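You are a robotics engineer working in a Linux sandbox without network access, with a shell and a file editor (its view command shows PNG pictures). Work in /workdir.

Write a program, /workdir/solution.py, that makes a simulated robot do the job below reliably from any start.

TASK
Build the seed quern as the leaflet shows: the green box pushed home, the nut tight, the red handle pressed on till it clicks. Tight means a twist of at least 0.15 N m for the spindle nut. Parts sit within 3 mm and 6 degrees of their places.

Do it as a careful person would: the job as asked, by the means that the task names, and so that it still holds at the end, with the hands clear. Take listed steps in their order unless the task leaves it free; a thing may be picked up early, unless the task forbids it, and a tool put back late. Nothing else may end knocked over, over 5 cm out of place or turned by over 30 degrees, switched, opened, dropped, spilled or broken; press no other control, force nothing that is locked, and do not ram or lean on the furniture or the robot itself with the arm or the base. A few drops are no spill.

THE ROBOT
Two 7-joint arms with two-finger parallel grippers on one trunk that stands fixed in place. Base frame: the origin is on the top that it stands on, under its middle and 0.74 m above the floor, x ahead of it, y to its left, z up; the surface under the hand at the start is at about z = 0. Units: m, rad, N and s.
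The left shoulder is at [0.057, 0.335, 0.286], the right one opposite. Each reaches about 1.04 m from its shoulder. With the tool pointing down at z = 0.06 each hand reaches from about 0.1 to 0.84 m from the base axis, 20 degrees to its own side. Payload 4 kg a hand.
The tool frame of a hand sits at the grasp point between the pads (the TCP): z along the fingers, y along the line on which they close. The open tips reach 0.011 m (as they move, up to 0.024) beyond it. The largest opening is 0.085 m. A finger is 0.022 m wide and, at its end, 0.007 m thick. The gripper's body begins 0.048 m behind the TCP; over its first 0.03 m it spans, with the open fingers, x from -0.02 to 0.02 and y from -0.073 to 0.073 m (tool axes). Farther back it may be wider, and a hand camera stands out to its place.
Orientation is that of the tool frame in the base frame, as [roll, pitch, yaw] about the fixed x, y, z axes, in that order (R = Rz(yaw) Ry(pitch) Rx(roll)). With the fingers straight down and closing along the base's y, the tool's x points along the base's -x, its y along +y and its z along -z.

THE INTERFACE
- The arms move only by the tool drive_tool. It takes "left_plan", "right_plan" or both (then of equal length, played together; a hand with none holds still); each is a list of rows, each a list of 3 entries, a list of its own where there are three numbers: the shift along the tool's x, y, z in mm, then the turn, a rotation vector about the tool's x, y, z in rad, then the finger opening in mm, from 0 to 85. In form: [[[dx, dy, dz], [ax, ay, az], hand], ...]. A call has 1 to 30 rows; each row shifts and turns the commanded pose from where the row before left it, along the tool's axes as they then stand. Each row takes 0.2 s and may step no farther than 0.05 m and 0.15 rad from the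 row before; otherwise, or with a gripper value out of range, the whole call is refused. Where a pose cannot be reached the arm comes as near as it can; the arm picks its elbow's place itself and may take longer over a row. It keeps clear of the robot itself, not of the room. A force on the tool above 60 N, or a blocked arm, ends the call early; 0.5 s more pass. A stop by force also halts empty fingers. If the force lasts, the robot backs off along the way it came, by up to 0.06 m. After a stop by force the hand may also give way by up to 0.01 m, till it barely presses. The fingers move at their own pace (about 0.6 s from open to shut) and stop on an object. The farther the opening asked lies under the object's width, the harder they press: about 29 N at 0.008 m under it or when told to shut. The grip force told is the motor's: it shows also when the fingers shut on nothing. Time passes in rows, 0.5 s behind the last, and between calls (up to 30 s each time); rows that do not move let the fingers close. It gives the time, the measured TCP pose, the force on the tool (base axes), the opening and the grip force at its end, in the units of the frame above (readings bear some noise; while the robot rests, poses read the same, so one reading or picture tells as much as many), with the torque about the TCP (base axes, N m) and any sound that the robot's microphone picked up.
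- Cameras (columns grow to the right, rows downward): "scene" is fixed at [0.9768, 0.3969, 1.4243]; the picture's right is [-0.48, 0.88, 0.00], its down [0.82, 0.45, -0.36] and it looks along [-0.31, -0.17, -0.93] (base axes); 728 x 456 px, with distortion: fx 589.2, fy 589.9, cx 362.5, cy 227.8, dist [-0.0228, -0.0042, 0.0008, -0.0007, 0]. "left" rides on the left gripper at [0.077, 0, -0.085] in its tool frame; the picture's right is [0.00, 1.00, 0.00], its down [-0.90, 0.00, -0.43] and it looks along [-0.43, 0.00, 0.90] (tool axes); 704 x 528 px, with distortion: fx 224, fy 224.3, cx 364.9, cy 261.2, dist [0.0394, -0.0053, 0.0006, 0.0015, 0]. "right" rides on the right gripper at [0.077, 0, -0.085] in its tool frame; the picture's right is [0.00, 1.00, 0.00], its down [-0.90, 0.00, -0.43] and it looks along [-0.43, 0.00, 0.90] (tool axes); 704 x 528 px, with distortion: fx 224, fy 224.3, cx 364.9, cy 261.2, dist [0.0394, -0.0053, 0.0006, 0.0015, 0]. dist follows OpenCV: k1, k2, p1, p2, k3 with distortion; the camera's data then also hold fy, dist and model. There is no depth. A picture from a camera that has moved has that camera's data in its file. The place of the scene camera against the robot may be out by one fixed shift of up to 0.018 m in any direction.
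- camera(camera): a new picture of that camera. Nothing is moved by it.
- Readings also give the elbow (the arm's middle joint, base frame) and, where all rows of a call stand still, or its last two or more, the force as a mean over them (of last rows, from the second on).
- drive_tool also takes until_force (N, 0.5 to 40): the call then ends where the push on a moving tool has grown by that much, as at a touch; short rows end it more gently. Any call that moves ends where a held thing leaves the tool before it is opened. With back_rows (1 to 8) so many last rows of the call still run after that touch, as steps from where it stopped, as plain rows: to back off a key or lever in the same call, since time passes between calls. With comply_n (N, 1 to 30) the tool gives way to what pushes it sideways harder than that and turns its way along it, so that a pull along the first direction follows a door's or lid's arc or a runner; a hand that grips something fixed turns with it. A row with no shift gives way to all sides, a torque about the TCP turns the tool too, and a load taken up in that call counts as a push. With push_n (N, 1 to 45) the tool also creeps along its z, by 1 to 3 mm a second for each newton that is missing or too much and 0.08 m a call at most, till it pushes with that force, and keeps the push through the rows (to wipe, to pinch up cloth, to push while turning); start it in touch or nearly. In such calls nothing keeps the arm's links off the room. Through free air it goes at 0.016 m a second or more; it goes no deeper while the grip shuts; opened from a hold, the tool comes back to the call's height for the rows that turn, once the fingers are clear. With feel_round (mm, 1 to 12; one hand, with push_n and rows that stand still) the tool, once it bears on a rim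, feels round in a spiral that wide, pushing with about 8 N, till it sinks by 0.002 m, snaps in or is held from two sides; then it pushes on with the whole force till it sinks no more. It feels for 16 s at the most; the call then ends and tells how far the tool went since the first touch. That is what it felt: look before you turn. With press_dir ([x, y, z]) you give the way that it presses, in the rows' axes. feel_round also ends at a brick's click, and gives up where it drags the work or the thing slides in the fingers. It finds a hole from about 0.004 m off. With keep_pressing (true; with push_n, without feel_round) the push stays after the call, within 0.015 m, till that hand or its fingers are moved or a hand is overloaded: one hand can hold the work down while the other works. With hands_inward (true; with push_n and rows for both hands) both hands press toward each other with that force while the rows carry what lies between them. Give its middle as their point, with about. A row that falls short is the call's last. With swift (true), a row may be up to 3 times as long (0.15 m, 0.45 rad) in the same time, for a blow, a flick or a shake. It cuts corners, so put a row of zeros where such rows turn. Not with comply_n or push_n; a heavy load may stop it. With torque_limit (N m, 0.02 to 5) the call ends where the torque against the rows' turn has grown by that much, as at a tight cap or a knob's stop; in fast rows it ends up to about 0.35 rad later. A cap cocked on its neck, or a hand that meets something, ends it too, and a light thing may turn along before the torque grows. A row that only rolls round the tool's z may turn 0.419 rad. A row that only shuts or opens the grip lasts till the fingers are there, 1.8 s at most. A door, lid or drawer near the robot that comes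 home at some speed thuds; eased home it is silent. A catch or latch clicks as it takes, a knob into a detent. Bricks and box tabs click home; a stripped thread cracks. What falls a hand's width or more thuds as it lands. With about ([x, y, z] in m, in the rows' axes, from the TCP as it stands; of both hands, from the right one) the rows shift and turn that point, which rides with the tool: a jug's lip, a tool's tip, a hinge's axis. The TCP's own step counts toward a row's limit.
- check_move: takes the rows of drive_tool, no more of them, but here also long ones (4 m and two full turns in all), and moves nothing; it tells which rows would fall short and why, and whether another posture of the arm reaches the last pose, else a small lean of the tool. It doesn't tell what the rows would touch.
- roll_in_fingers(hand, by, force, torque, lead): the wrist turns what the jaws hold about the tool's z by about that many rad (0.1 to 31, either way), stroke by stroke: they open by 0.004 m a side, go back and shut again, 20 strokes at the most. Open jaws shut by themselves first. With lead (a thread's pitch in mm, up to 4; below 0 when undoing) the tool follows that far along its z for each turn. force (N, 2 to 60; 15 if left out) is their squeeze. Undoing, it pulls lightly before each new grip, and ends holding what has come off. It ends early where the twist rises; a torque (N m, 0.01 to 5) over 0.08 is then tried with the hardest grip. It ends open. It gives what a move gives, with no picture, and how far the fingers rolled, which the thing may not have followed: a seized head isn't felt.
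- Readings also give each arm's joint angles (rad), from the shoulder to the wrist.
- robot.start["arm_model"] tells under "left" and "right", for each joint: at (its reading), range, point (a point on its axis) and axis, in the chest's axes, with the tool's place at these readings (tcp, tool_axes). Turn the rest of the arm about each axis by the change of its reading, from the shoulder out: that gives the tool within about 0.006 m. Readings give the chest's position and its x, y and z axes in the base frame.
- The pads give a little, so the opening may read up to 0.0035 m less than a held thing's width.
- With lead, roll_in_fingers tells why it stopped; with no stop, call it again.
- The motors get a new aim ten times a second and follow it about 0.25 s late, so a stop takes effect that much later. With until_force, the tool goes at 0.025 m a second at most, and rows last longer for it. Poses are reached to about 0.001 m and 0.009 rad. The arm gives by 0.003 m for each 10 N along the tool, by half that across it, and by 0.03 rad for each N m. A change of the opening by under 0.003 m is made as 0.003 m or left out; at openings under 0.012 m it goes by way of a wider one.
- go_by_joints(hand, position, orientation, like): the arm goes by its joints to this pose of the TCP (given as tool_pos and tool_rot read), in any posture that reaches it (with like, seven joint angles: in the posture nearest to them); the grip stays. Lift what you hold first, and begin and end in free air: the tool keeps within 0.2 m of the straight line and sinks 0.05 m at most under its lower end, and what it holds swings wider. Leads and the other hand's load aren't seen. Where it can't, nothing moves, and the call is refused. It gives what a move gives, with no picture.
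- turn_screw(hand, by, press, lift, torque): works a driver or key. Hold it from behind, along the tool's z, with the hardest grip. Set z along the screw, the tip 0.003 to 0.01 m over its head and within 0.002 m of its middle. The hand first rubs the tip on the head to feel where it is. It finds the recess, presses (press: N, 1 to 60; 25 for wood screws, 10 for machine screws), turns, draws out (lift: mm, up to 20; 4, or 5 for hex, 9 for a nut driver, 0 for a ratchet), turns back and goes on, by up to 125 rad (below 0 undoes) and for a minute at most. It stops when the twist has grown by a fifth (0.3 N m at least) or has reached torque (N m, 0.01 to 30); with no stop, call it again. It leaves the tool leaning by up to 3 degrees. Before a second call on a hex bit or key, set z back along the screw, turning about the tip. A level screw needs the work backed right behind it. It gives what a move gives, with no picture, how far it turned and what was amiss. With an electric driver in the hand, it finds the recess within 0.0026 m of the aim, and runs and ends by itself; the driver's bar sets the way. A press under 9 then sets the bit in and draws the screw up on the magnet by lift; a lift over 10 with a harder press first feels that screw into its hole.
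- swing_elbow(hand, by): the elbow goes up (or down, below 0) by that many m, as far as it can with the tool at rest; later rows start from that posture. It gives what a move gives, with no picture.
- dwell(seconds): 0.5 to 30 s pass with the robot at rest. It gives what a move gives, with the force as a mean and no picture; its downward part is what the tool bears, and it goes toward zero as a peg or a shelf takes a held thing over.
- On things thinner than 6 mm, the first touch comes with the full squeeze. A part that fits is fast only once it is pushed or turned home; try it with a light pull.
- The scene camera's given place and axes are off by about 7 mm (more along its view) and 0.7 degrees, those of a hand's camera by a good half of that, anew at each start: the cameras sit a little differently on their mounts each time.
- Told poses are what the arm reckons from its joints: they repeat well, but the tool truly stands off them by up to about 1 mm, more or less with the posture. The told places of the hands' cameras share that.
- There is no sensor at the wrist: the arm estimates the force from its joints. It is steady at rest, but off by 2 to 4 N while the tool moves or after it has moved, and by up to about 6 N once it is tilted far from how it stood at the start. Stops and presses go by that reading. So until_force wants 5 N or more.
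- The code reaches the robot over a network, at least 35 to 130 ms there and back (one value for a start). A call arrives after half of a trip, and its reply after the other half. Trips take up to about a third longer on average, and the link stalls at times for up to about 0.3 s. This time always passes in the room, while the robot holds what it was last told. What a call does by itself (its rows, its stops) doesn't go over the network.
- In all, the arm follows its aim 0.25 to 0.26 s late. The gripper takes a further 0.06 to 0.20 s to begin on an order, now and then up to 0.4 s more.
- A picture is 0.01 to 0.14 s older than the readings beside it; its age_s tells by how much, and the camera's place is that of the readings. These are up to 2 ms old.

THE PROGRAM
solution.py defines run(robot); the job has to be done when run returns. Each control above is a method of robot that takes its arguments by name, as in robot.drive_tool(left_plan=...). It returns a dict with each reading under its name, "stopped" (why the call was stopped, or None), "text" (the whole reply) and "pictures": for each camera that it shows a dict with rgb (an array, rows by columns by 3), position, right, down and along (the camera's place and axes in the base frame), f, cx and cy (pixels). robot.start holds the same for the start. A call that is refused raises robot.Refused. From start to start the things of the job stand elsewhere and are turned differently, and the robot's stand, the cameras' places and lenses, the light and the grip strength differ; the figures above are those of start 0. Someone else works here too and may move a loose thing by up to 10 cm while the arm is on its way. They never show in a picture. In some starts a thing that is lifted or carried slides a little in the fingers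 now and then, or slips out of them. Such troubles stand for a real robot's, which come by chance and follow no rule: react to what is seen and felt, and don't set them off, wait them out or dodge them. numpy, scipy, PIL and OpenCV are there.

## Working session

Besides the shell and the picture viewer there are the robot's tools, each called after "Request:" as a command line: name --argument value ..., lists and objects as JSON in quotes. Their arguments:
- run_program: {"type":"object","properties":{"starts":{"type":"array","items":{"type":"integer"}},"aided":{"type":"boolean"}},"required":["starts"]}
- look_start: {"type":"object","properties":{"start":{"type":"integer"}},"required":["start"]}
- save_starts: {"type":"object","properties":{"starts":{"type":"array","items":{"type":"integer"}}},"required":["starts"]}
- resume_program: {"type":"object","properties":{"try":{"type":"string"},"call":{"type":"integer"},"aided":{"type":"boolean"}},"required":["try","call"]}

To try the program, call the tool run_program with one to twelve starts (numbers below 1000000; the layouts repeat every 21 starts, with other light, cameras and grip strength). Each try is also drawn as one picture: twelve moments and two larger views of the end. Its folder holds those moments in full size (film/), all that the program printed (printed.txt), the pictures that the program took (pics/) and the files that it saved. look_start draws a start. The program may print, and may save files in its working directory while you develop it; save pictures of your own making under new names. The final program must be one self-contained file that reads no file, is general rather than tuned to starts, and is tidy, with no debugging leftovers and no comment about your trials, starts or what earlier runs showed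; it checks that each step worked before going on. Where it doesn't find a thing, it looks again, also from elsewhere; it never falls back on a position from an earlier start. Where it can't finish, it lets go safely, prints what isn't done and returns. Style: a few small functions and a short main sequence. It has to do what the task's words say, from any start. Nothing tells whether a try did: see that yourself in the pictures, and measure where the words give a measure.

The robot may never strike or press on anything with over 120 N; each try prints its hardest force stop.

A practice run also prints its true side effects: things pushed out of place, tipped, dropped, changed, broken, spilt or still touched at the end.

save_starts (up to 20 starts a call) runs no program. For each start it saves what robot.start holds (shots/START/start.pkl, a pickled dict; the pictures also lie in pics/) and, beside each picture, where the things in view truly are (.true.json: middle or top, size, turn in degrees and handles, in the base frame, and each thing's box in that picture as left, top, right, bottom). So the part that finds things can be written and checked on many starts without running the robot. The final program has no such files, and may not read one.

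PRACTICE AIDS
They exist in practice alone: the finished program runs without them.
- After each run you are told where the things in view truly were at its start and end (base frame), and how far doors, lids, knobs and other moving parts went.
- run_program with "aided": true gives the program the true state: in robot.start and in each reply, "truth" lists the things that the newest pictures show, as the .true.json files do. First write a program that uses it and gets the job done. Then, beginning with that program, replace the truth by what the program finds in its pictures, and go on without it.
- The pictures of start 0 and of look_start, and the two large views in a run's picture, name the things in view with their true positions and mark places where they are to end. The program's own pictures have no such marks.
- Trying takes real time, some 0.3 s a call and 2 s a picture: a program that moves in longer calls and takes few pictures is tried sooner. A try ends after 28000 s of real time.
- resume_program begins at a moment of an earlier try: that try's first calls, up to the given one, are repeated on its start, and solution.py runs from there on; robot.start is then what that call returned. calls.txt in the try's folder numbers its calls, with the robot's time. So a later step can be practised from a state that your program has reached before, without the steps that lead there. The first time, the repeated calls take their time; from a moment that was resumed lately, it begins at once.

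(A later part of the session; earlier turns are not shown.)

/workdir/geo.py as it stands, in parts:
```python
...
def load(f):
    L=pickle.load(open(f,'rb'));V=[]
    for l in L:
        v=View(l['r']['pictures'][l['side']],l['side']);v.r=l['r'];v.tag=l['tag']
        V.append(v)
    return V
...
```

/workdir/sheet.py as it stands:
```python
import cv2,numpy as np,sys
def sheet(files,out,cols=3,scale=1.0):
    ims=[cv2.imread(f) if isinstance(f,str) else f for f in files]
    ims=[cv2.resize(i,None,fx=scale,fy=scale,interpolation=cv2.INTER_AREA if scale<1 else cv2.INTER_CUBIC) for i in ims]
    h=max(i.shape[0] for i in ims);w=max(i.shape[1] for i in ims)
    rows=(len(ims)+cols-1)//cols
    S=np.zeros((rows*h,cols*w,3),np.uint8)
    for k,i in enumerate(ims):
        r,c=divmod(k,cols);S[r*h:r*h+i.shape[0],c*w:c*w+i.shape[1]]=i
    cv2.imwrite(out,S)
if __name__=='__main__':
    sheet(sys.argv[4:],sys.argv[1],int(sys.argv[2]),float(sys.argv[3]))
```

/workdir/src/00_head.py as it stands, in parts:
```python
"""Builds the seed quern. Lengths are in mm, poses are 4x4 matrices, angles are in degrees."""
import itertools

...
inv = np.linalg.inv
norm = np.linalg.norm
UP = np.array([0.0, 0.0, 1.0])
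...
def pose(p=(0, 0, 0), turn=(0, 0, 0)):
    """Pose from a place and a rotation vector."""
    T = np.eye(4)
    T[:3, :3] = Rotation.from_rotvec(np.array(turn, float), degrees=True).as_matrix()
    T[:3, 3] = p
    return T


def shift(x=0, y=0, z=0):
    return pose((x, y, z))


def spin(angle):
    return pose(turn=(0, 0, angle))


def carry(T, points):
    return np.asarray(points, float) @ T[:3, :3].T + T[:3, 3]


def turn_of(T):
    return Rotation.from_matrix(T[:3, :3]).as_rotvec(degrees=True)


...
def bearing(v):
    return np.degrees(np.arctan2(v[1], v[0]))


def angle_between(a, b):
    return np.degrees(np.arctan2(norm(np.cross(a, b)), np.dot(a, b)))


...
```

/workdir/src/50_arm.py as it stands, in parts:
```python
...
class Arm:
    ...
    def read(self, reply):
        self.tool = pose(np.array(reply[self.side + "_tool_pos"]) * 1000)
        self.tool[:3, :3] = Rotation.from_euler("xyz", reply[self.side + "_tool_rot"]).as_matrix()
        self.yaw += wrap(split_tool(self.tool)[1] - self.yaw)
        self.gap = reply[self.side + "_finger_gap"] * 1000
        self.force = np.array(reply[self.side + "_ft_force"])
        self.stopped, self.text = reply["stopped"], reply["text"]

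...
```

View /workdir/v/a.png

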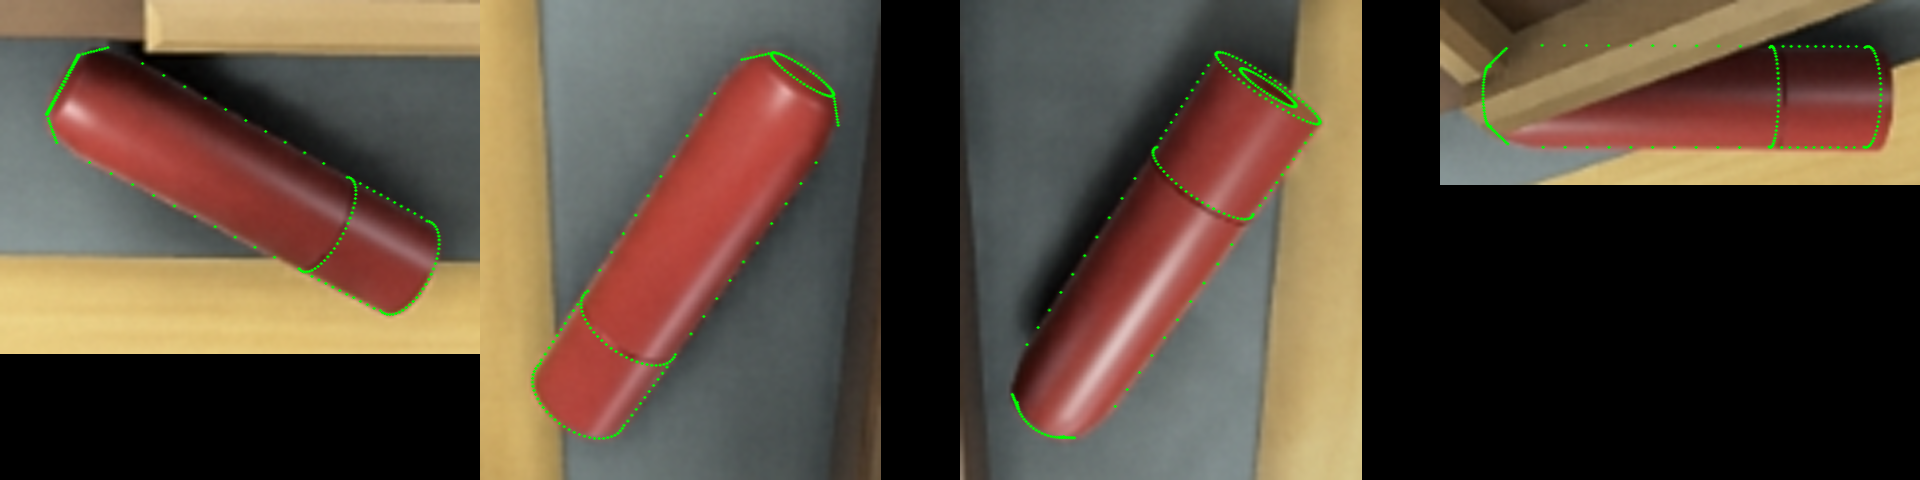

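```bash
cd /workdir
cat > src/10_shapes.py <<'E'


# ---------------------------------------------------------------- shapes

def line(a, b):
    """Points along a straight edge, each followed by the edge's direction."""
    length = norm(b - a)
    count = int(np.clip(length / 2.5, 2, 40))
    t = (np.arange(count)[:, None] + 0.5) / count
    return np.hstack([a + t * (b - a), np.tile((b - a) / length, (count, 1))])


def circle(r, z, x=0, y=0):
    a = np.linspace(0, 2 * np.pi, int(np.clip(3 * r, 20, 100)), endpoint=False)
    c, s = np.cos(a), np.sin(a)
    return np.c_[x + r * c, y + r * s, z + 0 * a, -s, c, 0 * a]


def carry_edges(T, edges):
    return np.hstack([carry(T, edges[:, :3]), edges[:, 3:] @ T[:3, :3].T])


class Block:
    def __init__(self, x, y, z):
        spans = np.array([x, y, z], float)
        self.middle, self.half = spans.mean(1), np.ptp(spans, axis=1) / 2
        corners = itertools.combinations(np.array(list(itertools.product(*spans))), 2)
        self.wire = np.vstack([line(a, b) for a, b in corners if np.count_nonzero(a - b) == 1])

    def distance(self, points):
        x, y, z = (np.abs(points - self.middle) - self.half).T
        outside = np.sqrt(np.maximum(x, 0) ** 2 + np.maximum(y, 0) ** 2 + np.maximum(z, 0) ** 2)
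        return outside + np.minimum(np.maximum(np.maximum(x, y), z), 0)

    def edges(self, eye):
        return self.wire


class Lathe:
    """A turned body, given by its profile of (radius, height) corners."""
    CELL = 0.2

    def __init__(self, *profile, at=np.eye(4)):
        self.profile, self.at, self.back = np.array(profile, float), at, inv(at)
        self.wire = carry_edges(at, np.vstack([circle(r, z) for r, z in profile if r > 0]))
        self.origin = np.array([0, self.profile[:, 1].min() - 30])
        cells = np.int32(np.round((self.profile - self.origin) / self.CELL))
        solid = cv2.fillPoly(np.zeros(cells.max(0)[::-1] + 150, np.uint8), [cells], 1)
        self.field = (distance_transform_edt(1 - solid) - distance_transform_edt(solid) + solid) * self.CELL

    def distance(self, points):
        x, y, z = carry(self.back, points).T
        cell = np.array([z - self.origin[1], np.hypot(x, y)]) / self.CELL
        near = np.clip(cell, 0, np.array(self.field.shape)[:, None] - 1)
        return self.field[tuple(np.int32(near + 0.5))] + np.hypot(*(cell - near)) * self.CELL

    def edges(self, eye):
        """The rims, and the flanks as they are seen from the eye."""
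        x, y, z = carry(self.back, eye)
        found = [self.wire]
        for (r0, z0), (r1, z1) in zip(self.profile, self.profile[1:]):
            if z1 > z0 + 3:
                cosine = (r0 + (r1 - r0) * (z - z0) / (z1 - z0)) / max(np.hypot(x, y), 1e-6)
                for side in (-1, 1) if abs(cosine) < 1 else ():
                    T = self.at @ spin(bearing((x, y)) + side * np.degrees(np.arccos(cosine)))
                    found.append(line(*carry(T, [(r0, 0, z0), (r1, 0, z1)])))
        return np.vstack(found)


class Shape:
    """Blocks and turned bodies, with further edges (holes, grooves) marked on them."""

    def __init__(self, *pieces, marks=()):
        self.pieces, self.marks = pieces, list(marks)
        self.wire = np.vstack([piece.wire for piece in pieces])[:, :3]
        self.middle = (self.wire.min(0) + self.wire.max(0)) / 2
        self.radius = norm(self.wire - self.middle, axis=1).max()

    def distance(self, points):
        return np.min([piece.distance(points) for piece in self.pieces], axis=0)

    def edges(self, eye):
        return np.vstack([piece.edges(eye) for piece in self.pieces] + self.marks)


class Body:
    """A shape that stands somewhere."""

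    def __init__(self, shape, T, name=""):
        self.shape, self.T, self.name = shape, T, name

    def at(self, T):
        return Body(self.shape, T, self.name)

    @property
    def middle(self):
        return carry(self.T, self.shape.middle)

    @property
    def wire(self):
        return carry(self.T, self.shape.wire)

    def distance(self, points, far=30):
        """Signed distances of the points; those beyond far are not told exactly."""
        local = carry(inv(self.T), points)
        found = np.sqrt(((local - self.shape.middle) ** 2) @ np.ones(3)) - self.shape.radius
        near = found < far
        if near.any():
            found[near] = self.shape.distance(local[near])
        return found


def clearance(movers, others, far=30):
    """The smallest gap between two groups of bodies, up to far."""
    gap = far
    for a, b in itertools.product(movers, others):
        if norm(a.middle - b.middle) < a.shape.radius + b.shape.radius + gap:
            gap = min(gap, a.distance(b.wire, gap).min(), b.distance(a.wire, gap).min())
    return gap
E
cat > src/15_things.py <<'E'


# ---------------------------------------------------------------- the things of the job

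BOARD_TOP = 9
CORNERS = [(75, 60), (-75, 60), (-75, -60), (75, -60)]
PIN = shift(45, 0, 20)

SHAPES = {
    "base": Shape(Block((-95, 95), (-85, 85), (0, 22)), Block((-37, 37), (76, 83), (22, 32)),
                  Block((-37, -29.8), (-75, 76), (22, 28)), Block((29.8, 37), (-75, 76), (22, 28)),
                  marks=[circle(6.5, 22, x, y) for x, y in CORNERS]),
    "pillar": Shape(Lathe((0, 0), (4, 0), (6, 2), (6, 11), (11, 11), (11, 61), (6, 61), (6, 70), (4, 72), (0, 72))),
    "deck": Shape(Block((-95, 95), (-80, 80), (0, 12)), Lathe((69.4, 12), (69.4, 21), (73.7, 21), (73.7, 12)),
                  Lathe((0, 12), (7, 12), (7, 60.5), (3.8, 63), (3.8, 76), (0, 76)),
                  marks=[circle(6.7, 12, x, y) for x, y in CORNERS] + [circle(4.8, 12, 0, y) for y in (-62.5, 62.5)]),
    "box": Shape(Block((-29, -26), (-75, 75), (0, 34)), Block((26, 29), (-75, 75), (0, 34)),
                 Block((-29, 29), (-75, -72), (0, 34)), Block((-29, 29), (72, 75), (0, 34)),
                 Block((-29, 29), (-75, 75), (0, 3)),
                 Lathe((0, 0), (3, 0), (3, 11), (8, 11), (8, 16), (0, 16), at=pose((0, -75, 19), (90, 0, 0)))),
    "bed stone": Shape(Lathe((7.4, 0), (55, 0), (55, 18), (13, 18), (13, 51.4), (11.4, 53), (7.4, 53))),
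    "runner": Shape(Lathe((13.5, 0), (55, 0), (55, 18), (53, 20), (24, 20), (24, 31.5), (22.5, 33), (13.5, 33)),
                    Lathe((0, 0), (3, 0), (3, 15.5), (0, 15.5), at=PIN)),
    "nut": Shape(Lathe((4.1, 0), (15, 0), (15, 12), (14, 13), (4.1, 13))),
    "hopper": Shape(Lathe((25, 0), (28.7, 0), (28.7, 25.5), (34, 44), (31, 44), (25, 25.5))),
    "handle": Shape(Lathe((0, 0), (9, 0), (9, 64), (5.3, 68), (0, 68)), marks=[circle(9, 17), circle(4, 0)]),
}


def fingertip(opening):
    """How far the fingertips reach beyond the TCP."""
    return np.sqrt(57.5 ** 2 - (opening / 2 - 5.5) ** 2) - 33


@functools.lru_cache(None)
def gripper(opening):
    """Fingers, palm, wrist and camera in the tool frame."""
    pad, tip = opening / 2, fingertip(opening)
    finger = [((-11, 11), (pad, pad + 8), (tip - 20, tip)), ((-11, 11), (pad, pad + 15), (tip - 38, tip - 20)),
              ((-19, 19), (pad - 2, pad + 32), (tip - 62, tip - 38)), ((-20, 20), (12, pad + 32), (-78, tip - 62))]
    return Shape(*[Block(x, np.multiply(side, y), z) for x, y, z in finger for side in (-1, 1)],
                 Block((-32, 32), (-38, 38), (-78, -48)), Block((-48, 48), (-48, 48), (-250, -78)),
                 Block((48, 100), (-24, 24), (-125, -72)))
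E
sed -i 's/^import itertools/import functools\nimport itertools/' src/00_head.py
cat > off.py <<'E'
# offline helpers: load the src modules and recorded surveys
import glob,pickle,types,sys,time
from sheet import sheet
for f in sorted(glob.glob('/workdir/src/*.py')): exec(compile(open(f).read(),f,'exec'),globals())
def survey(n): return pickle.load(open(glob.glob(f'/workdir/runs/00[789]_start{n}/survey.pkl')[0],'rb'))
E
cat > t7.py <<'E'
from off import *
for n in (21,24,30):
  D=survey(n);X0={}
  for l in D['log']:
    p=l['pic'];C=pose(np.array(p['position'])*1000);C[:3,:3]=np.array([p['right'],p['down'],p['along']]).T
    X=inv(l['tool'])@C;X0.setdefault(l['side'],X);d=inv(X0[l['side']])@X
    print(n,l['side'],X[:3,3].round(1),turn_of(d).round(2),p['age_s'])
s=pickle.load(open('shots/0/start.pkl','rb'));print(s.keys());print(s['arm_model']['left']); print(s['left_tool_rot'])
E
python3 t7.py
```

```text
21 left [ 77.    1.3 -84.3] [-0. -0. -0.] 0.025
21 left [ 75.9  -0.  -84.4] [ 0.03  0.02 -0.02] 0.043
21 left [ 76.6  -1.  -84.5] [ 0.18  0.1  -0.06] 0.051
21 left [ 77.7  -0.1 -83.9] [ 0.09  0.05 -0.02] 0.025
21 left [ 77.5  -0.6 -84.4] [ 0.14  0.08 -0.01] 0.029
21 left [ 76.3  -0.8 -84.2] [ 0.13  0.03 -0.12] 0.037
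21 left [ 76.2   0.5 -84.3] [ 0.05  0.02 -0.12] 0.034
21 right [ 76.4  -0.8 -84.8] [-0. -0.  0.] 0.032
21 right [ 76.    0.4 -85. ] [0.07 0.03 0.02] 0.04
21 right [ 77.5   0.7 -84.9] [ 0.1   0.02 -0.02] 0.048
21 right [ 77.6  -0.6 -85.1] [ 0.04 -0.01 -0.04] 0.022
21 right [ 77.8   0.6 -85. ] [ 0.07 -0.06  0.04] 0.044
21 right [ 76.3   0.7 -84.7] [0.14 0.03 0.09] 0.052
21 right [ 76.2  -0.5 -84.7] [-0.03  0.01  0.05] 0.026
24 left [ 77.4  -0.8 -84.3] [ 0. -0. -0.] 0.024
24 left [ 77.4   0.2 -84.4] [-0.13  0.15 -0.06] 0.045
24 left [ 76.3   0.6 -84.4] [-0.2   0.07 -0.07] 0.013
24 left [ 76.2  -0.3 -84.7] [-0.09 -0.04 -0.1 ] 0.025
24 left [ 76.    0.1 -84.2] [-0.19  0.   -0.14] 0.034
24 left [ 77.2   0.5 -84.1] [-0.26  0.14 -0.01] 0.022
24 left [ 77.4  -0.  -84.2] [-0.05  0.04 -0.09] 0.024
24 right [ 76.6   0.7 -84.9] [ 0. -0. -0.] 0.02
24 right [ 77.9  -0.  -84.9] [-0.18 -0.04 -0.08] 0.032
24 right [ 77.2  -0.8 -84.7] [-0.28  0.04 -0.05] 0.043
24 right [ 75.9   0.3 -85. ] [-0.14  0.11  0.03] 0.031
24 right [ 76.6  -0.5 -85.1] [-0.21  0.12  0.1 ] 0.038
24 right [ 77.5  -0.6 -85.2] [-0.18 -0.01  0.03] 0.016
24 right [ 77.4   0.8 -84.7] [-0.11 -0.03 -0.08] 0.018
30 left [ 76.2   0.9 -84.3] [-0.  0. -0.] 0.114
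30 left [ 76.2  -0.5 -84.6] [ 0.04  0.06 -0.02] 0.087
30 left [ 77.4  -1.  -84.4] [-0.05  0.12 -0.01] 0.095
30 left [ 77.7   1.1 -84.3] [-0.07  0.08  0.05] 0.102
30 left [ 77.9   0.4 -84.4] [-0.08  0.08 -0.  ] 0.106
30 left [ 76.9  -1.  -84.6] [ 0.    0.14 -0.02] 0.113
30 left [ 75.7   0.  -84.2] [0.05 0.1  0.  ] 0.087
30 right [ 77.1  -0.9 -85.2] [0. 0. 0.] 0.085
30 right [ 75.9  -0.2 -85.2] [-0.18  0.    0.  ] 0.102
30 right [ 76.5   1.  -85.1] [-0.13  0.12 -0.03] 0.099
30 right [ 77.9   0.5 -85. ] [-0.09  0.06  0.02] 0.106
30 right [ 77.    1.2 -85.2] [-0.01  0.08  0.07] 0.094
30 right [ 75.9   0.5 -85. ] [-0.13  0.13  0.01] 0.102
30 right [ 76.6  -1.  -84.9] [-0.12  0.01 -0.06] 0.099
dict_keys(['stopped', 'text', 't', 'left_tool_pos', 'left_tool_rot', 'left_ft_force', 'left_moment', 'left_finger_gap', 'left_grasp_force', 'left_joint angles', 'left_elbow', 'right_tool_pos', 'right_tool_rot', 'right_ft_force', 'right_moment', 'right_finger_gap', 'right_grasp_force', 'right_joint angles', 'right_elbow', 'chest position', 'chest axes', 'pictures', 'arm_model'])
{'at': [-0.51417, 0.33022, -1.16745, 1.54968, 0.30526, 1.46171, 2.47418], 'range': [[-3.05433, 3.05433], [-2.19911, 2.19911], [-3.05433, 3.05433], [0.03491, 2.53073], [-3.05433, 3.05433], [-2.04204, 2.04204], [-3.05433, 3.05433]], 'point': [[0.06, 0.33, -0.1283], [0.0574, 0.3347, 0.0], [0.1136, 0.3738, 0.199], [0.1694, 0.4024, 0.4], [0.3287, 0.2694, 0.3795], [0.4113, 0.2041, 0.3682], [0.4115, 0.2039, 0.2007]], 'axis': [[0.0, 0.0, -1.0], [-0.4918, 0.8707, 0.0], [0.2823, 0.1595, 0.946], [0.5646, 0.7696, -0.2982], [0.7814, -0.6148, -0.1072], [0.6184, 0.7859, 0.0006], [0.0016, -0.0005, -1.0]], 'slides': [False, False, False, False, False, False, False], 'tcp': [0.4117, 0.2038, 0.0587], 'tool_axes': [[-1.0, -0.0007, -0.0016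], [-0.0007, 1.0, -0.0005], [0.0016, -0.0005, -1.0]]}
[-3.142, 0.002, 3.141]
```

```bash
cd /workdir && cat > src/20_view.py <<'E'


# ---------------------------------------------------------------- pictures

RAY_STEPS = np.r_[np.geomspace(0.7, 20, 14), np.arange(25, 200, 6)]


def camera_pose(picture):
    T = pose(np.array(picture["position"]) * 1000)
    T[:3, :3] = Rotation.from_matrix(np.array([picture[k] for k in ("right", "down", "along")]).T).as_matrix()
    return T


class View:
    """A picture from a hand's camera."""

    def __init__(self, picture, arm):
        self.arm, self.tool = arm, arm.tool.copy()
        self.focal, self.centre = np.array([picture["f"], picture["fy"]]), np.array([picture["cx"], picture["cy"]])
        self.lens = picture["dist"]
        self.image = cv2.GaussianBlur(picture["rgb"].astype(np.float32), (0, 0), 0.6)
        self.free = np.zeros(self.image.shape[:2], np.float32)
        self.free[4:-4, 4:-4] = 1
        self.hide(gripper(round(arm.gap)).pieces[:-2], self.tool)

    @property
    def camera(self):
        return self.tool @ self.arm.mount

    @property
    def eye(self):
        return self.camera[:3, 3]

    def project(self, points):
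        local = carry(inv(self.camera), points)
        depth = np.maximum(local[..., 2], 1)
        x, y = local[..., 0] / depth, local[..., 1] / depth
        k1, k2, p1, p2, k3 = self.lens
        r2 = np.minimum(x * x + y * y, 6)
        gain = 1 + r2 * (k1 + r2 * (k2 + r2 * k3)) + 2 * (p1 * y + p2 * x)
        return np.stack([x * gain + p2 * r2, y * gain + p1 * r2], -1) * self.focal + self.centre

    def hide(self, pieces, T):
        """Rules out the pixels that these pieces cover."""
        for piece in pieces:
            hull = cv2.convexHull(np.int32(self.project(carry(T, piece.wire[:, :3])).round()))
            cv2.fillConvexPoly(self.free, hull, 0)
            cv2.polylines(self.free, [hull], True, 0, 5)

    @functools.cached_property
    def grain(self):
        """How clear an edge each pixel lies on, times the cosine and sine of twice its normal's angle."""
        dx, dy = (cv2.Scharr(self.image, -1, *order) / 32 for order in ((1, 0), (0, 1)))
        doubled = np.dstack([(dx * dx - dy * dy).sum(2), 2 * (dx * dy).sum(2)])
        doubled = cv2.GaussianBlur(doubled, (0, 0), 0.7)
        size = norm(doubled, axis=2, keepdims=True) + 1e-6
        return doubled / size * np.sqrt(size) / (np.sqrt(size) + 4)

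    def outline(self, body, others=()):
        """The body's edge points that are in sight, with their directions, in the body's frame."""
        edges = body.shape.edges(carry(inv(body.T), self.eye))
        edges = edges[sample(self.free, self.project(carry(body.T, edges[:, :3]))) > 0.99]
        for blocker in (body, *others):
            points = carry(body.T, edges[:, :3])
            rays = self.eye - points
            along = points[:, None] + (rays / norm(rays, axis=1)[:, None])[:, None] * RAY_STEPS[:, None]
            depth = blocker.distance(along.reshape(-1, 3), 0).reshape(along.shape[:2])
            edges = edges[(depth > -0.3).all(1)]
        return edges

    def trace(self, edges):
        """Pixels and unit normals of edge points."""
        pixels = self.project(edges[:, :3])
        ahead = self.project(edges[:, :3] + 0.3 * edges[:, 3:]) - pixels
        return pixels, ahead[:, ::-1] * (-1, 1) / (norm(ahead, axis=1)[:, None] + 1e-9)

    def agreement(self, pixels, normals):
        """For each edge point: 1 on a clear edge of its direction, 0 on none, -1 on one across it."""
        x, y = normals.T
        return (sample(self.grain, pixels) * np.c_[x * x - y * y, 2 * x * y]).sum(-1)

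    def search(self, pixels, normals, reach):
        """How far along its normal the picture's edge lies from each point, and that edge's weight."""
        steps = np.arange(-reach - 1, reach + 1.01, 0.25)
        across = pixels[:, None] + normals[:, None] * steps[:, None]
        beside = (normals[:, ::-1] * (1, -1))[:, None]
        colours = sum(sample(self.image, across + k * beside, cv2.INTER_CUBIC) for k in (-1, 0, 1)) / 3
        slope = norm(colours[:, 4:] - colours[:, :-4], axis=2)
        before, here, after, steps = slope[:, :-2], slope[:, 1:-1], slope[:, 2:], steps[3:-3]
        merit = ((here >= before) & (here > after)) * np.minimum(here, 25) * np.exp(-(steps / reach) ** 2 * 1.4)
        best = np.arange(len(pixels)), merit.argmax(1)
        a, b, c = before[best], here[best], after[best]
        offset = steps[best[1]] + 0.125 * (a - c) / np.minimum(a - 2 * b + c, -1e-6)
        found = merit[best] > 0
        return offset * found, found * np.clip((b - 2) / 15, 0, 1)


def sample(image, pixels, how=cv2.INTER_LINEAR):
    shape = pixels.shape[:-1] + image.shape[2:]
    if not pixels.size:
        return np.zeros(shape, np.float32)
    grid = np.float32(pixels).reshape(len(pixels), -1, 2)
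    return cv2.remap(image, grid, None, how).reshape(shape)


# ---------------------------------------------------------------- fitting shapes to pictures

def refine(body, views, others, slack, reaches=(4, 3, 2, 1.5, 1.5), axes=np.eye(3), tune=None):
    """Moves the body till its edges lie on those in the views.

    slack tells how far it may be off in three shifts and three turns along the axes.
    With tune, an arm, the place of that arm's camera is corrected as well.
    """
    slack = np.r_[slack, (5, 5, 5, 1, 1, 1) if tune else ()] + 1e-6
    body, gone = body.at(body.T), np.zeros(len(slack))
    for stage, reach in enumerate(reaches):
        if stage in (0, len(reaches) - 2):
            outlines = [view.outline(body, others) for view in views]
        rows, offsets, weights = [], [], []
        for view, outline in zip(views, outlines):
            edges = carry_edges(body.T, outline)
            points, (pixels, normals) = edges[:, :3], view.trace(edges)
            pull = np.array([((view.project(points + 0.01 * e) - pixels) * normals).sum(1) / 0.01 for e in np.eye(3)]).T
            row = [pull @ axes, np.radians(np.cross(points - body.middle, pull)) @ axes]
            if tune:
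                own = view.camera[:3, :3]
                row += [-pull @ own, -np.radians(np.cross(points - view.eye, pull)) @ own]
            offset, weight = view.search(pixels, normals, reach)
            rows.append(np.hstack(row)), offsets.append(offset), weights.append(weight)
        rows, offsets, weights = map(np.concatenate, (rows, offsets, weights))
        step = np.zeros(len(slack))
        for spread in np.array([1, 0.5, 0.35, 0.25, 0.25]) * reach:
            trust = weights / (1 + ((offsets - rows @ step) / spread) ** 2)
            step = np.linalg.solve(rows.T * trust @ rows + np.diag(slack ** -2), rows.T * trust @ offsets - gone / slack ** 2)
        gone += step
        body.T = pose(body.middle + axes @ step[:3], axes @ step[3:6]) @ pose(-body.middle) @ body.T
        if tune:
            tune.mount = tune.mount @ pose(step[6:9], step[9:])
    return body


def support(body, views, others):
    """How well the views bear out the body's edges: near 0 if it is not there."""
    marks = np.concatenate([view.agreement(*view.trace(carry_edges(body.T, view.outline(body, others)))) for view in views])
    return marks.sum() / (len(marks) + 20)


def sketch(view, bodies, others=(), size=400, pad=14):  # DEV
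    uv = [view.project(carry(b.T, view.outline(b, others)[:, :3])) for b in bodies]  # DEV
    uv = np.vstack(uv); al = np.vstack([view.project(b.wire) for b in bodies])  # DEV
    lo = np.clip(al.min(0) - pad, 0, [680, 500]).astype(int); hi = np.clip(al.max(0) + pad, lo + 20, [704, 528]).astype(int)  # DEV
    s = size / max(hi - lo); im = np.clip(view.image * (.75 + .25 * view.free[..., None]), 0, 255).astype(np.uint8)  # DEV
    im = cv2.resize(im[lo[1]:hi[1], lo[0]:hi[0], ::-1], None, fx=s, fy=s, interpolation=cv2.INTER_CUBIC)  # DEV
    for u in (uv - lo + .5) * s - .5: cv2.circle(im, tuple(np.int32(u * 16)), 14, (0, 255, 0), -1, cv2.LINE_AA, 4)  # DEV
    return im  # DEV
E
cat >> off.py <<'E'
NAMES={'quern base':'base','pillar':'pillar','meal scoop box':'box','quern deck':'deck','bed stone':'bed stone','runner stone':'runner','hopper':'hopper','spindle nut':'nut','turning handle':'handle'}
NOM=pose((77,0,-85));NOM[:3,:3]=np.array([(0,1,0),(-.9028,0,-.43),(-.43,0,.9028)]).T
def views_of(D,mode='tool'):
    arms={s:types.SimpleNamespace(side=s,mount=NOM.copy(),gap=85,tool=None) for s in('left','right')};V=[]
    for l in D['log']:
        a=arms[l['side']];a.tool=l['tool'].copy();C=camera_pose(l['pic'])@inv(NOM)
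        if mode=='cam': a.tool=C
        if mode=='mix': a.tool[:3,:3]=C[:3,:3]
        v=View(l['pic'],a);v.tag=l['tag'];v.ok=norm((inv(l['goal'])@l['tool'])[:3,3])<5 and norm(turn_of(inv(l['goal'])@l['tool']))<3;V.append(v)
    return arms,V
E
cat > t8.py <<'E'
from off import *
res={}
for n in (21,22,23,24,25,26,28,29,30,32):
  D=survey(n);b=D['truth'][0];T0=pose((b['centre'][0]*1000,b['centre'][1]*1000,9),(0,0,b['yaw']))
  for mode in('cam','mix','tool'):
    arms,V=views_of(D,mode)
    for s,a in arms.items():
      vs=[v for v in V if v.arm is a][3:];t=time.time()
      B=refine(Body(SHAPES['base'],T0),vs,[],(9,9,0,0,0,5),(9,6,4,3,2,1.5,1.5),tune=a)
      t=time.time()-t
      each=np.array([refine(B,[v],[],(9,9,0,0,0,5),(1.5,1.5)).T[:2,3]-B.T[:2,3] for v in vs])
      res.setdefault(mode,[]).append([norm(B.T[:2,3]-T0[:2,3]),np.sqrt((each**2).sum(1).mean()),support(B,vs,[]),t])
      if mode=='tool':print(n,s,(B.T[:3,3]-T0[:3,3]).round(1),(inv(NOM)@a.mount)[:3,3].round(1),turn_of(inv(NOM)@a.mount).round(2),np.round(res[mode][-1],2))
for m in res: print(m,np.mean(res[m],0).round(3))
sheet([sketch(v,[B],size=600,pad=400) for v in vs],'v/a.png',2)
E
python3 t8.py
```

```text
21 left [ 0.5 -0.3 -0. ] [-2.5 -0.2  0.3] [-0.02 -0.31  0.83] [0.61 0.04 0.82 0.17]
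21 right [-0.1 -0.7  0. ] [-3.9 -1.  -0. ] [0.18 0.34 0.08] [0.7  0.3  0.78 0.17]
22 left [-0.1  0.4  0. ] [-1.5 -0.8  6.9] [ 0.21  0.06 -0.73] [0.43 0.07 0.82 0.16]
22 right [-2.9  0.4 -0. ] [-1.4  0.6 -2.8] [ 0.86  0.17 -1.05] [2.95 0.73 0.61 0.17]
23 left [-0.4 -0.2 -0. ] [ 2.3 -0.3 -4.6] [0.43 0.22 0.27] [0.48 0.54 0.8  0.15]
23 right [0.1 0.4 0. ] [ 2.3 -0.4  3.5] [-0.31  0.31 -0.41] [0.42 0.15 0.81 0.15]
24 left [ 0.   0.3 -0. ] [ 0.1 -2.5 -4.8] [ 0.04 -0.08 -0.24] [0.26 0.08 0.8  0.17]
24 right [ 0.3  1.1 -0. ] [-0.3  1.3 -6.5] [ 0.14  0.31 -0.38] [1.14 0.07 0.8  0.17]
25 left [-1.2 -0.4 -0. ] [-1.   2.  -1.7] [-0.    1.04 -0.35] [1.28 0.18 0.81 0.16]
25 right [ 0.1 -0.6  0. ] [-2.1 -2.2  1.8] [0.29 0.16 0.01] [0.63 0.07 0.79 0.16]
26 left [0.1 0.1 0. ] [-2.  -2.9  1.8] [-0.29  0.13 -0.52] [0.16 0.1  0.8  0.16]
26 right [ 0.2 -0.  -0. ] [-0.6  5.2 -2.7] [-0.11  0.03 -0.44] [0.24 0.09 0.78 0.15]
28 left [ 0.2 -0.3 -0. ] [ 1.9 -5.1 -5.5] [-0.34  0.44 -0.4 ] [0.37 0.1  0.8  0.16]
28 right [0.2 0.4 0. ] [-2.6 -1.   0.9] [-0.    0.13  0.27] [0.42 0.16 0.8  0.16]
29 left [ 0.1 -0.7 -0. ] [ 1.3  0.5 -2.6] [-0.41  0.33 -0.12] [0.68 0.09 0.8  0.16]
29 right [-0.2 -0.3 -0. ] [-0.5 -0.3 -4.8] [-0.1  -0.01 -0.15] [0.39 0.07 0.79 0.15]
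30 left [-0.  -0.4 -0. ] [ 1.5 -0.4 -5.5] [-0.32 -0.14 -0.2 ] [0.44 0.15 0.81 0.16]
30 right [ 0.   0.2 -0. ] [-1.4 -1.5 -2.8] [ 0.05  0.27 -0.67] [0.21 0.11 0.78 0.16]
32 left [0.4 0.1 0. ] [-0.9 -1.7 -2.7] [-0.05  0.35 -0.32] [0.4  0.11 0.82 0.15]
32 right [-0.3 -0.1  0. ] [ 1.8 -4.8 11.9] [ 0.2  -0.05 -0.01] [0.34 0.06 0.8  0.14]
cam [1.236 0.162 0.78  0.158]
mix [0.635 0.168 0.791 0.161]
tool [0.627 0.163 0.791 0.159]
```

View /workdir/v/a.png

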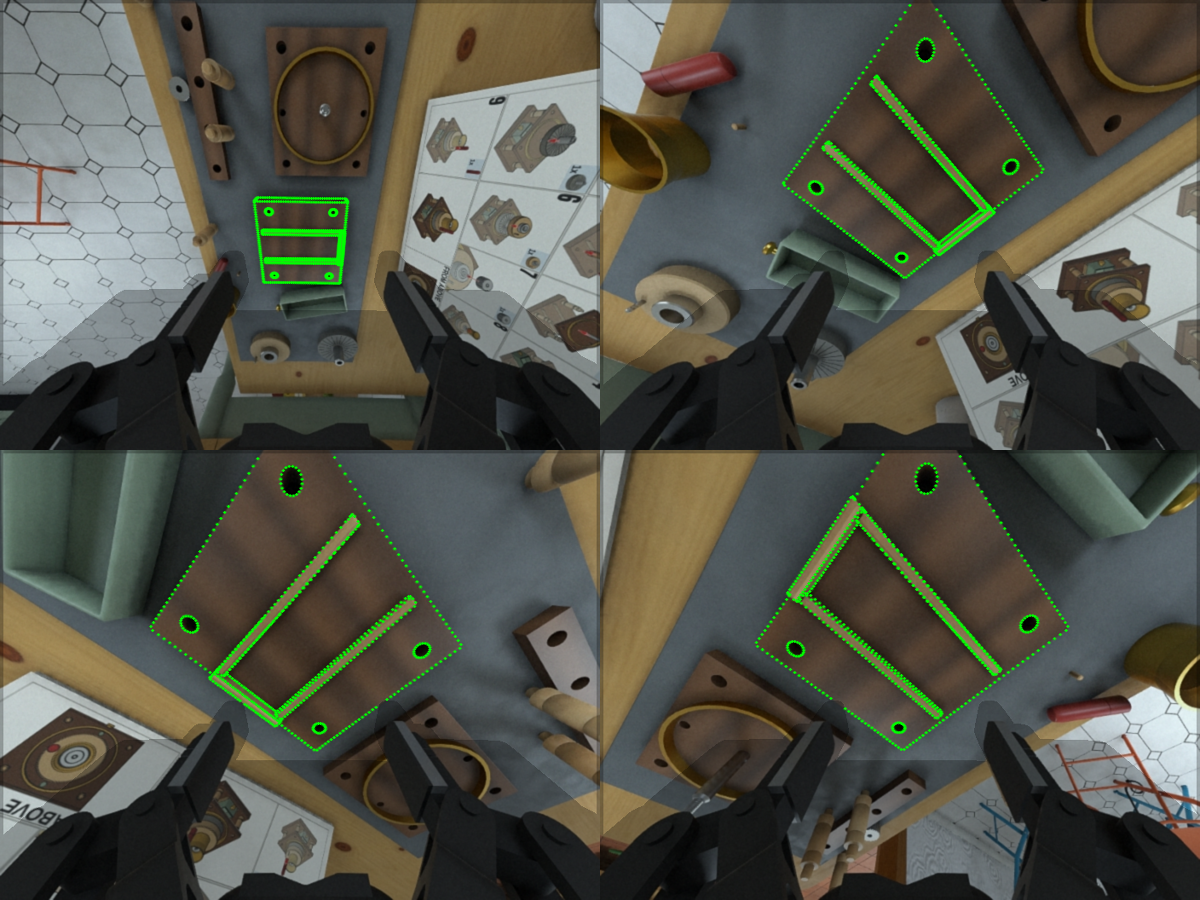

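```bash
cd /workdir && cat > t8.py <<'E'
from off import *
rng=np.random.default_rng(0);res={}
FLAT=(9,9,0,0,0,5)
def A(B,vs,a): return refine(B,vs,[],FLAT,(16,12,9,6,4,3,2,1.5,1.5),tune=a)
def Bb(B,vs,a): return refine(B,vs,[],FLAT,(20,20,14,14,10,10,7,7,5,4,3,2,1.5,1.5),tune=a)
def C(B,vs,a):
    rough=Body(Shape(B.shape.pieces[0]),B.T)
    rough=refine(rough,vs,[],FLAT,(20,16,12,9,6,4),tune=a)
    return refine(B.at(rough.T),vs,[],FLAT,(6,4,3,2,1.5,1.5),tune=a)
for n in range(21,42):
  D=survey(n);b=D['truth'][0];T0=pose((b['centre'][0]*1000,b['centre'][1]*1000,9),(0,0,b['yaw']))
  arms,V=views_of(D)
  for s,a in arms.items():
    vs=[v for v in V if v.arm is a][3:]
    if not all(v.ok for v in vs): print(n,s,'skip');continue
    o=[]
    for k in range(2):
      T1=T0@pose(rng.normal(size=3)*(3,3,0),(0,0,rng.normal()*1.5))
      for f in(A,Bb,C):
        a.mount=NOM.copy();B=f(Body(SHAPES['base'],T1),vs,a);sp=support(B,vs,[]);o.append(sp);res.setdefault(f.__name__,[]).append(sp)
    if min(o)<.75 or np.ptp(o)>.01: print(n,s,np.round(o,2),(inv(NOM)@a.mount)[:3,3].round(1))
for m in res: print(m,np.mean(res[m]),np.min(res[m]))
E
python3 t8.py
```

```text
24 left [0.8  0.8  0.59 0.8  0.8  0.8 ] [ 0.1 -2.5 -4.8]
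27 right skip
31 right skip
33 right skip
40 right skip
A 0.80276425410794 0.7755362323797709
Bb 0.8027623763717013 0.7754915710163126
C 0.7999748398454934 0.5854854266212534
```

```bash
cd /workdir && cat > t9.py <<'E'
from off import *
REF={};ims=[]
for n in range(21,42):
  D=survey(n);b=D['truth'][0];T0=pose((b['centre'][0]*1000,b['centre'][1]*1000,9),(0,0,b['yaw']))
  arms,V=views_of(D);V=[v for v in V if v.ok]
  for s,a in arms.items():
    vs=[v for v in V if v.arm is a and v.tag=='calib']+[v for v in V if v.arm is a and v.tag=='survey'][-1:]
    if len(vs)<3: V=[v for v in V if v.arm is not a];continue
    refine(Body(SHAPES['base'],T0),vs,[],(9,9,0,0,0,5),(16,12,9,6,4,3,2,1.5,1.5),tune=a)
  out=[];txt=''
  for t in D['truth']:
    if t['name'] not in NAMES: continue
    k=NAMES[t['name']];sh=SHAPES[k];c=np.array(t['centre'])*1000;best=None
    for az in ((0,) if t['tilt']==0 else range(0,360,30)):
      T=pose(c,(0,0,t['yaw']+az))@pose(turn=(0,t['tilt'],0))@pose(-sh.middle)
      if k=='base': T[2,3]=9
      B=refine(Body(sh,T,k),V,[],(3,3,1,10*(t['tilt']>0),10*(t['tilt']>0),10 if t['tilt']>0 else 2),(3,2,1.5,1.5) if t['tilt'] else (2,1.5));sp=support(B,V,[])
      if best is None or sp>best[0]: best=(sp,B,az)
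    sp,B,az=best;out.append((k,B.T));txt+=f" {k[:3]} {sp:.2f}/{norm(B.middle-c):.1f}"+(f"[{az},{t['tilt']},{angle_between(B.T[:3,2],UP):.0f}]" if t['tilt'] else '')
    if sp<.5:
      v=min(V,key=lambda v:norm(v.eye-c)+1e4*(sample(v.free,v.project(c[None]))[0]<1));ims.append(sketch(v,[B],size=300))
  print(n,txt,flush=True);REF[n]=dict(parts=out,mounts={s:a.mount for s,a in arms.items() if any(v.arm is a for v in V)})
pickle.dump(REF,open('ref.pkl','wb'))
if ims: sheet(ims[:18],'v/a.png',6)
E
time python3 t9.py
```

```text
21  bas 0.76/1.2 pil 0.56/0.6 pil 0.52/0.4 pil 0.39/1.5 pil 0.43/1.0 box 0.56/1.3 dec 0.67/0.6 bed 0.65/2.2 run 0.71/2.8 hop 0.66/1.6 nut 0.73/1.3 han 0.33/1.8[0,90,89]
22  bas 0.77/0.9 pil 0.55/0.6 pil 0.42/0.7 pil 0.56/1.0 pil 0.58/1.5 box 0.57/0.8 dec 0.69/0.8 bed 0.71/0.7 run 0.76/1.0 hop 0.69/0.7 nut 0.56/0.8 han 0.46/1.5[0,90,91]
23  bas 0.78/0.9 pil 0.65/0.5 pil 0.55/0.4 pil 0.46/1.7 pil 0.59/1.1 box 0.55/0.6 dec 0.74/0.2 bed 0.78/0.2 run 0.76/0.4 hop 0.73/0.8 nut 0.57/0.8[180,37,38] han 0.42/0.5[0,90,90]
24  bas 0.77/1.1 pil 0.38/1.7 pil 0.47/2.4 pil 0.33/3.3[60,96,95] pil 0.59/2.7 box 0.54/0.4 dec 0.71/0.3 bed 0.68/0.1 run 0.70/0.2 hop 0.56/1.9[0,16,15] nut 0.69/0.8 han 0.48/1.1[270,90,90]
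25  bas 0.76/1.2 pil 0.39/1.3 pil 0.40/1.4 pil 0.43/1.1 pil 0.53/1.0 box 0.58/0.7 dec 0.68/1.1 bed 0.71/1.1 run 0.75/1.0 hop 0.71/0.5 nut 0.71/0.9 han 0.46/0.5[0,90,91]
26  bas 0.77/0.9 pil 0.39/1.0 pil 0.55/0.7 pil 0.49/0.6[270,83,83] pil 0.51/0.8 box 0.59/0.6 dec 0.70/0.3 bed 0.75/1.2 run 0.78/0.6 hop 0.75/1.4 nut 0.59/0.2[240,34,34] han 0.54/0.7[270,90,90]
27  bas 0.80/1.3 pil 0.56/0.6 pil 0.61/0.9 pil 0.00/0.0 pil 0.47/0.2 box 0.63/0.7 dec 0.72/0.6 bed 0.72/0.7 run 0.78/0.6 hop 0.72/0.6 nut 0.72/1.0 han 0.32/0.7[150,90,88]
28  bas 0.77/0.9 pil 0.52/0.7 pil 0.56/0.2 pil 0.25/1.0[270,90,90] pil 0.44/0.9 box 0.57/1.0 dec 0.70/0.5 bed 0.75/1.2 run 0.80/0.9 hop 0.71/0.3 nut 0.63/0.5 han 0.48/0.9[90,90,90]
29  bas 0.78/0.9 pil 0.55/0.7 pil 0.58/0.8 pil 0.65/0.8 pil 0.44/0.7 box 0.60/0.9 dec 0.73/0.4 bed 0.75/0.5 run 0.77/0.9 hop 0.72/0.4 nut 0.70/0.6 han 0.37/1.4[0,90,90]
30  bas 0.78/1.0 pil 0.43/1.2 pil 0.45/1.1 pil 0.51/1.4 pil 0.60/1.4 box 0.58/0.3 dec 0.75/0.3 bed 0.73/0.4 run 0.78/0.4 hop 0.71/0.7 nut 0.57/1.4[180,38,38] han 0.44/1.2[300,90,90]
31  bas 0.76/1.0 pil 0.63/2.4 pil 0.40/2.4 pil 0.55/2.2 pil 0.42/1.8 box 0.57/0.3 dec 0.69/1.3 bed 0.69/0.3 run 0.76/1.0 hop 0.69/0.8 nut 0.68/1.1 han 0.40/1.8[180,90,91]
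32  bas 0.78/0.7 pil 0.45/0.4 pil 0.50/1.2 pil 0.59/1.1 pil 0.58/1.1 box 0.56/0.7 dec 0.74/0.3 bed 0.76/1.2 run 0.75/0.9 hop 0.68/0.7 nut 0.68/1.0 han 0.34/0.6[180,90,88]
33  bas 0.80/1.5 pil 0.57/1.5 pil 0.41/2.8 pil 0.40/3.2 pil 0.57/2.3 box 0.64/1.5 dec 0.74/2.0 bed 0.77/0.9 run 0.80/1.3 hop 0.69/2.0 nut 0.72/1.5 han 0.43/1.4[0,90,90]
34  bas 0.80/1.0 pil 0.56/0.3 pil 0.52/1.2 pil 0.51/1.5 pil 0.64/1.1 box 0.59/0.4 dec 0.73/0.6 bed 0.73/0.4 run 0.79/0.4 hop 0.64/1.1 nut 0.76/1.2 han 0.44/1.0[0,90,91]
35  bas 0.78/1.3 pil 0.64/1.2 pil 0.60/0.3 pil 0.63/0.3 pil 0.45/1.8 box 0.58/0.6 dec 0.67/1.5 bed 0.71/0.8 run 0.77/1.0 hop 0.64/1.4[30,14,14] nut 0.72/0.5 han 0.41/1.0[330,90,90]
36  bas 0.76/1.4 pil 0.43/0.6 pil 0.48/0.6 pil 0.44/0.3 pil 0.44/0.8 box 0.57/1.2 dec 0.73/0.4 bed 0.72/0.8 run 0.72/0.7 hop 0.69/1.1 nut 0.70/1.0 han 0.48/0.7[0,90,90]
37  bas 0.77/1.1 pil 0.42/1.2 pil 0.41/1.8 pil 0.44/1.0 pil 0.61/0.5 box 0.58/0.5 dec 0.71/0.3 bed 0.70/0.4 run 0.78/0.2 hop 0.62/1.2[60,15,15] nut 0.76/1.6 han 0.35/0.7[0,90,91]
38  bas 0.76/0.8 pil 0.63/1.3 pil 0.52/1.3 pil 0.45/0.5 pil 0.36/1.3[270,90,90] box 0.57/0.3 dec 0.70/1.2 bed 0.68/1.4 run 0.76/1.5 hop 0.70/0.8 nut 0.72/0.2 han 0.48/0.9[270,90,91]
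39  bas 0.76/1.0 pil 0.50/1.3 pil 0.35/0.8 pil 0.53/1.1 pil 0.57/1.3 box 0.57/1.3 dec 0.67/0.7 bed 0.71/2.6 run 0.76/2.3 hop 0.69/1.8 nut 0.71/1.2 han 0.42/1.3[0,90,89]
40  bas 0.80/1.0 pil 0.17/1.5 pil 0.31/1.2 pil 0.63/1.0 pil 0.63/0.8 box 0.65/0.4 dec 0.70/0.6 bed 0.72/0.7 run 0.80/0.5 hop 0.73/0.2 nut 0.74/0.7 han 0.47/0.4[0,90,90]
41  bas 0.77/0.9 pil 0.45/0.7[270,90,91] pil 0.45/0.5 pil 0.49/1.2[90,90,89] pil 0.58/0.5 box 0.58/1.0 dec 0.73/0.5 bed 0.75/1.5 run 0.76/1.2 hop 0.71/0.8 nut 0.68/0.4 han 0.50/1.0[270,90,89]
real	0m52.464s
user	0m52.423s
sys	0m0.236s
```

```bash
cd /workdir && cat >> off.py <<'E'
def ref_views(n):
    R=pickle.load(open('/workdir/ref.pkl','rb'))[n];D=survey(n);arms,V=views_of(D)
    for s in R['mounts']: arms[s].mount=R['mounts'][s]
    return [v for v in V if v.ok and v.arm.side in R['mounts']],[Body(SHAPES[k],T,k) for k,T in R['parts']],D
E
cat > t10.py <<'E'
from off import *
import matplotlib;matplotlib.use('Agg');import matplotlib.pyplot as plt
S={};W=[]
for n in range(21,42):
  V,P,D=ref_views(n);b=[t for t in D['truth'] if 'board' in t['name']][0];TB=pose((b['centre'][0]*1000,b['centre'][1]*1000,0),(0,0,b['yaw']))
  if n==21:
    for m in range(21,42):
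      d=survey(m);bb=[t for t in d['truth'] if 'board' in t['name']][0];print(m,bb['yaw'],end='; ')
  for v in V:
    lab=np.zeros(v.free.shape,np.uint8)
    def quad(x0,x1,y0,y1,z,c): 
      w=Block((x0,x1),(y0,y1),(z,z+.1)).wire[:,:3];w=carry(TB,w);w=w[carry(inv(v.camera),w)[:,2]>30]
      if len(w)>3: cv2.fillConvexPoly(lab,cv2.convexHull(np.int32(v.project(w))),c)
    quad(-470,470,-185,190,0,21);quad(-420,420,-170,170,9,20);quad(-400,-150,-160,-80,22,0)
    for i in sorted(range(len(P)),key=lambda i:-norm(P[i].middle-v.eye)):
      for pc in P[i].shape.pieces: cv2.fillConvexPoly(lab,cv2.convexHull(np.int32(v.project(carry(P[i].T,pc.wire[:,:3])))),i+1)
    lab[v.free<1]=0
    px=lambda c: v.image[cv2.erode(np.uint8(lab==c),np.ones((3,3)))>0]
    if len(px(20))<500: continue
    w=np.median(px(20),0);W.append([n,v.arm.side=='left',*w])
    for c,name in [(i+1,p.name) for i,p in enumerate(P)]+[(20,'board'),(21,'table')]:
      q=px(c)
      if len(q): S.setdefault(name,[]).append(np.log((q[np.random.randint(len(q),size=60)]+4)/(w+4)))
print(np.round(W[:30]))
pickle.dump(S,open('v/col.pkl','wb'))
f,ax=plt.subplots(4,6,figsize=(20,12));ax=ax.ravel()
for i,(k,q) in enumerate(S.items()):
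  q=np.vstack(q);a,b,l=q[:,0]-q[:,1],q[:,1]-q[:,2],q.mean(1)
  ax[2*i].hist2d(a,b,60,[[-.4,1.5],[-.3,1.7]],cmap='gray_r',norm=matplotlib.colors.PowerNorm(.5));ax[2*i].set_title(k+' r-g,g-b');ax[2*i].grid()
  ax[2*i+1].hist2d(l,b,60,[[-1.6,1],[-.3,1.7]],cmap='gray_r',norm=matplotlib.colors.PowerNorm(.5));ax[2*i+1].set_title('lum,g-b');ax[2*i+1].grid()
plt.tight_layout();plt.savefig('v/a.png',dpi=85)
E
python3 t10.py
```

```text
Traceback (most recent call last):
  File "/workdir/t10.py", line 2, in <module>
    import matplotlib;matplotlib.use('Agg');import matplotlib.pyplot as plt
    ^^^^^^^^^^^^^^^^^
ModuleNotFoundError: No module named 'matplotlib'
```

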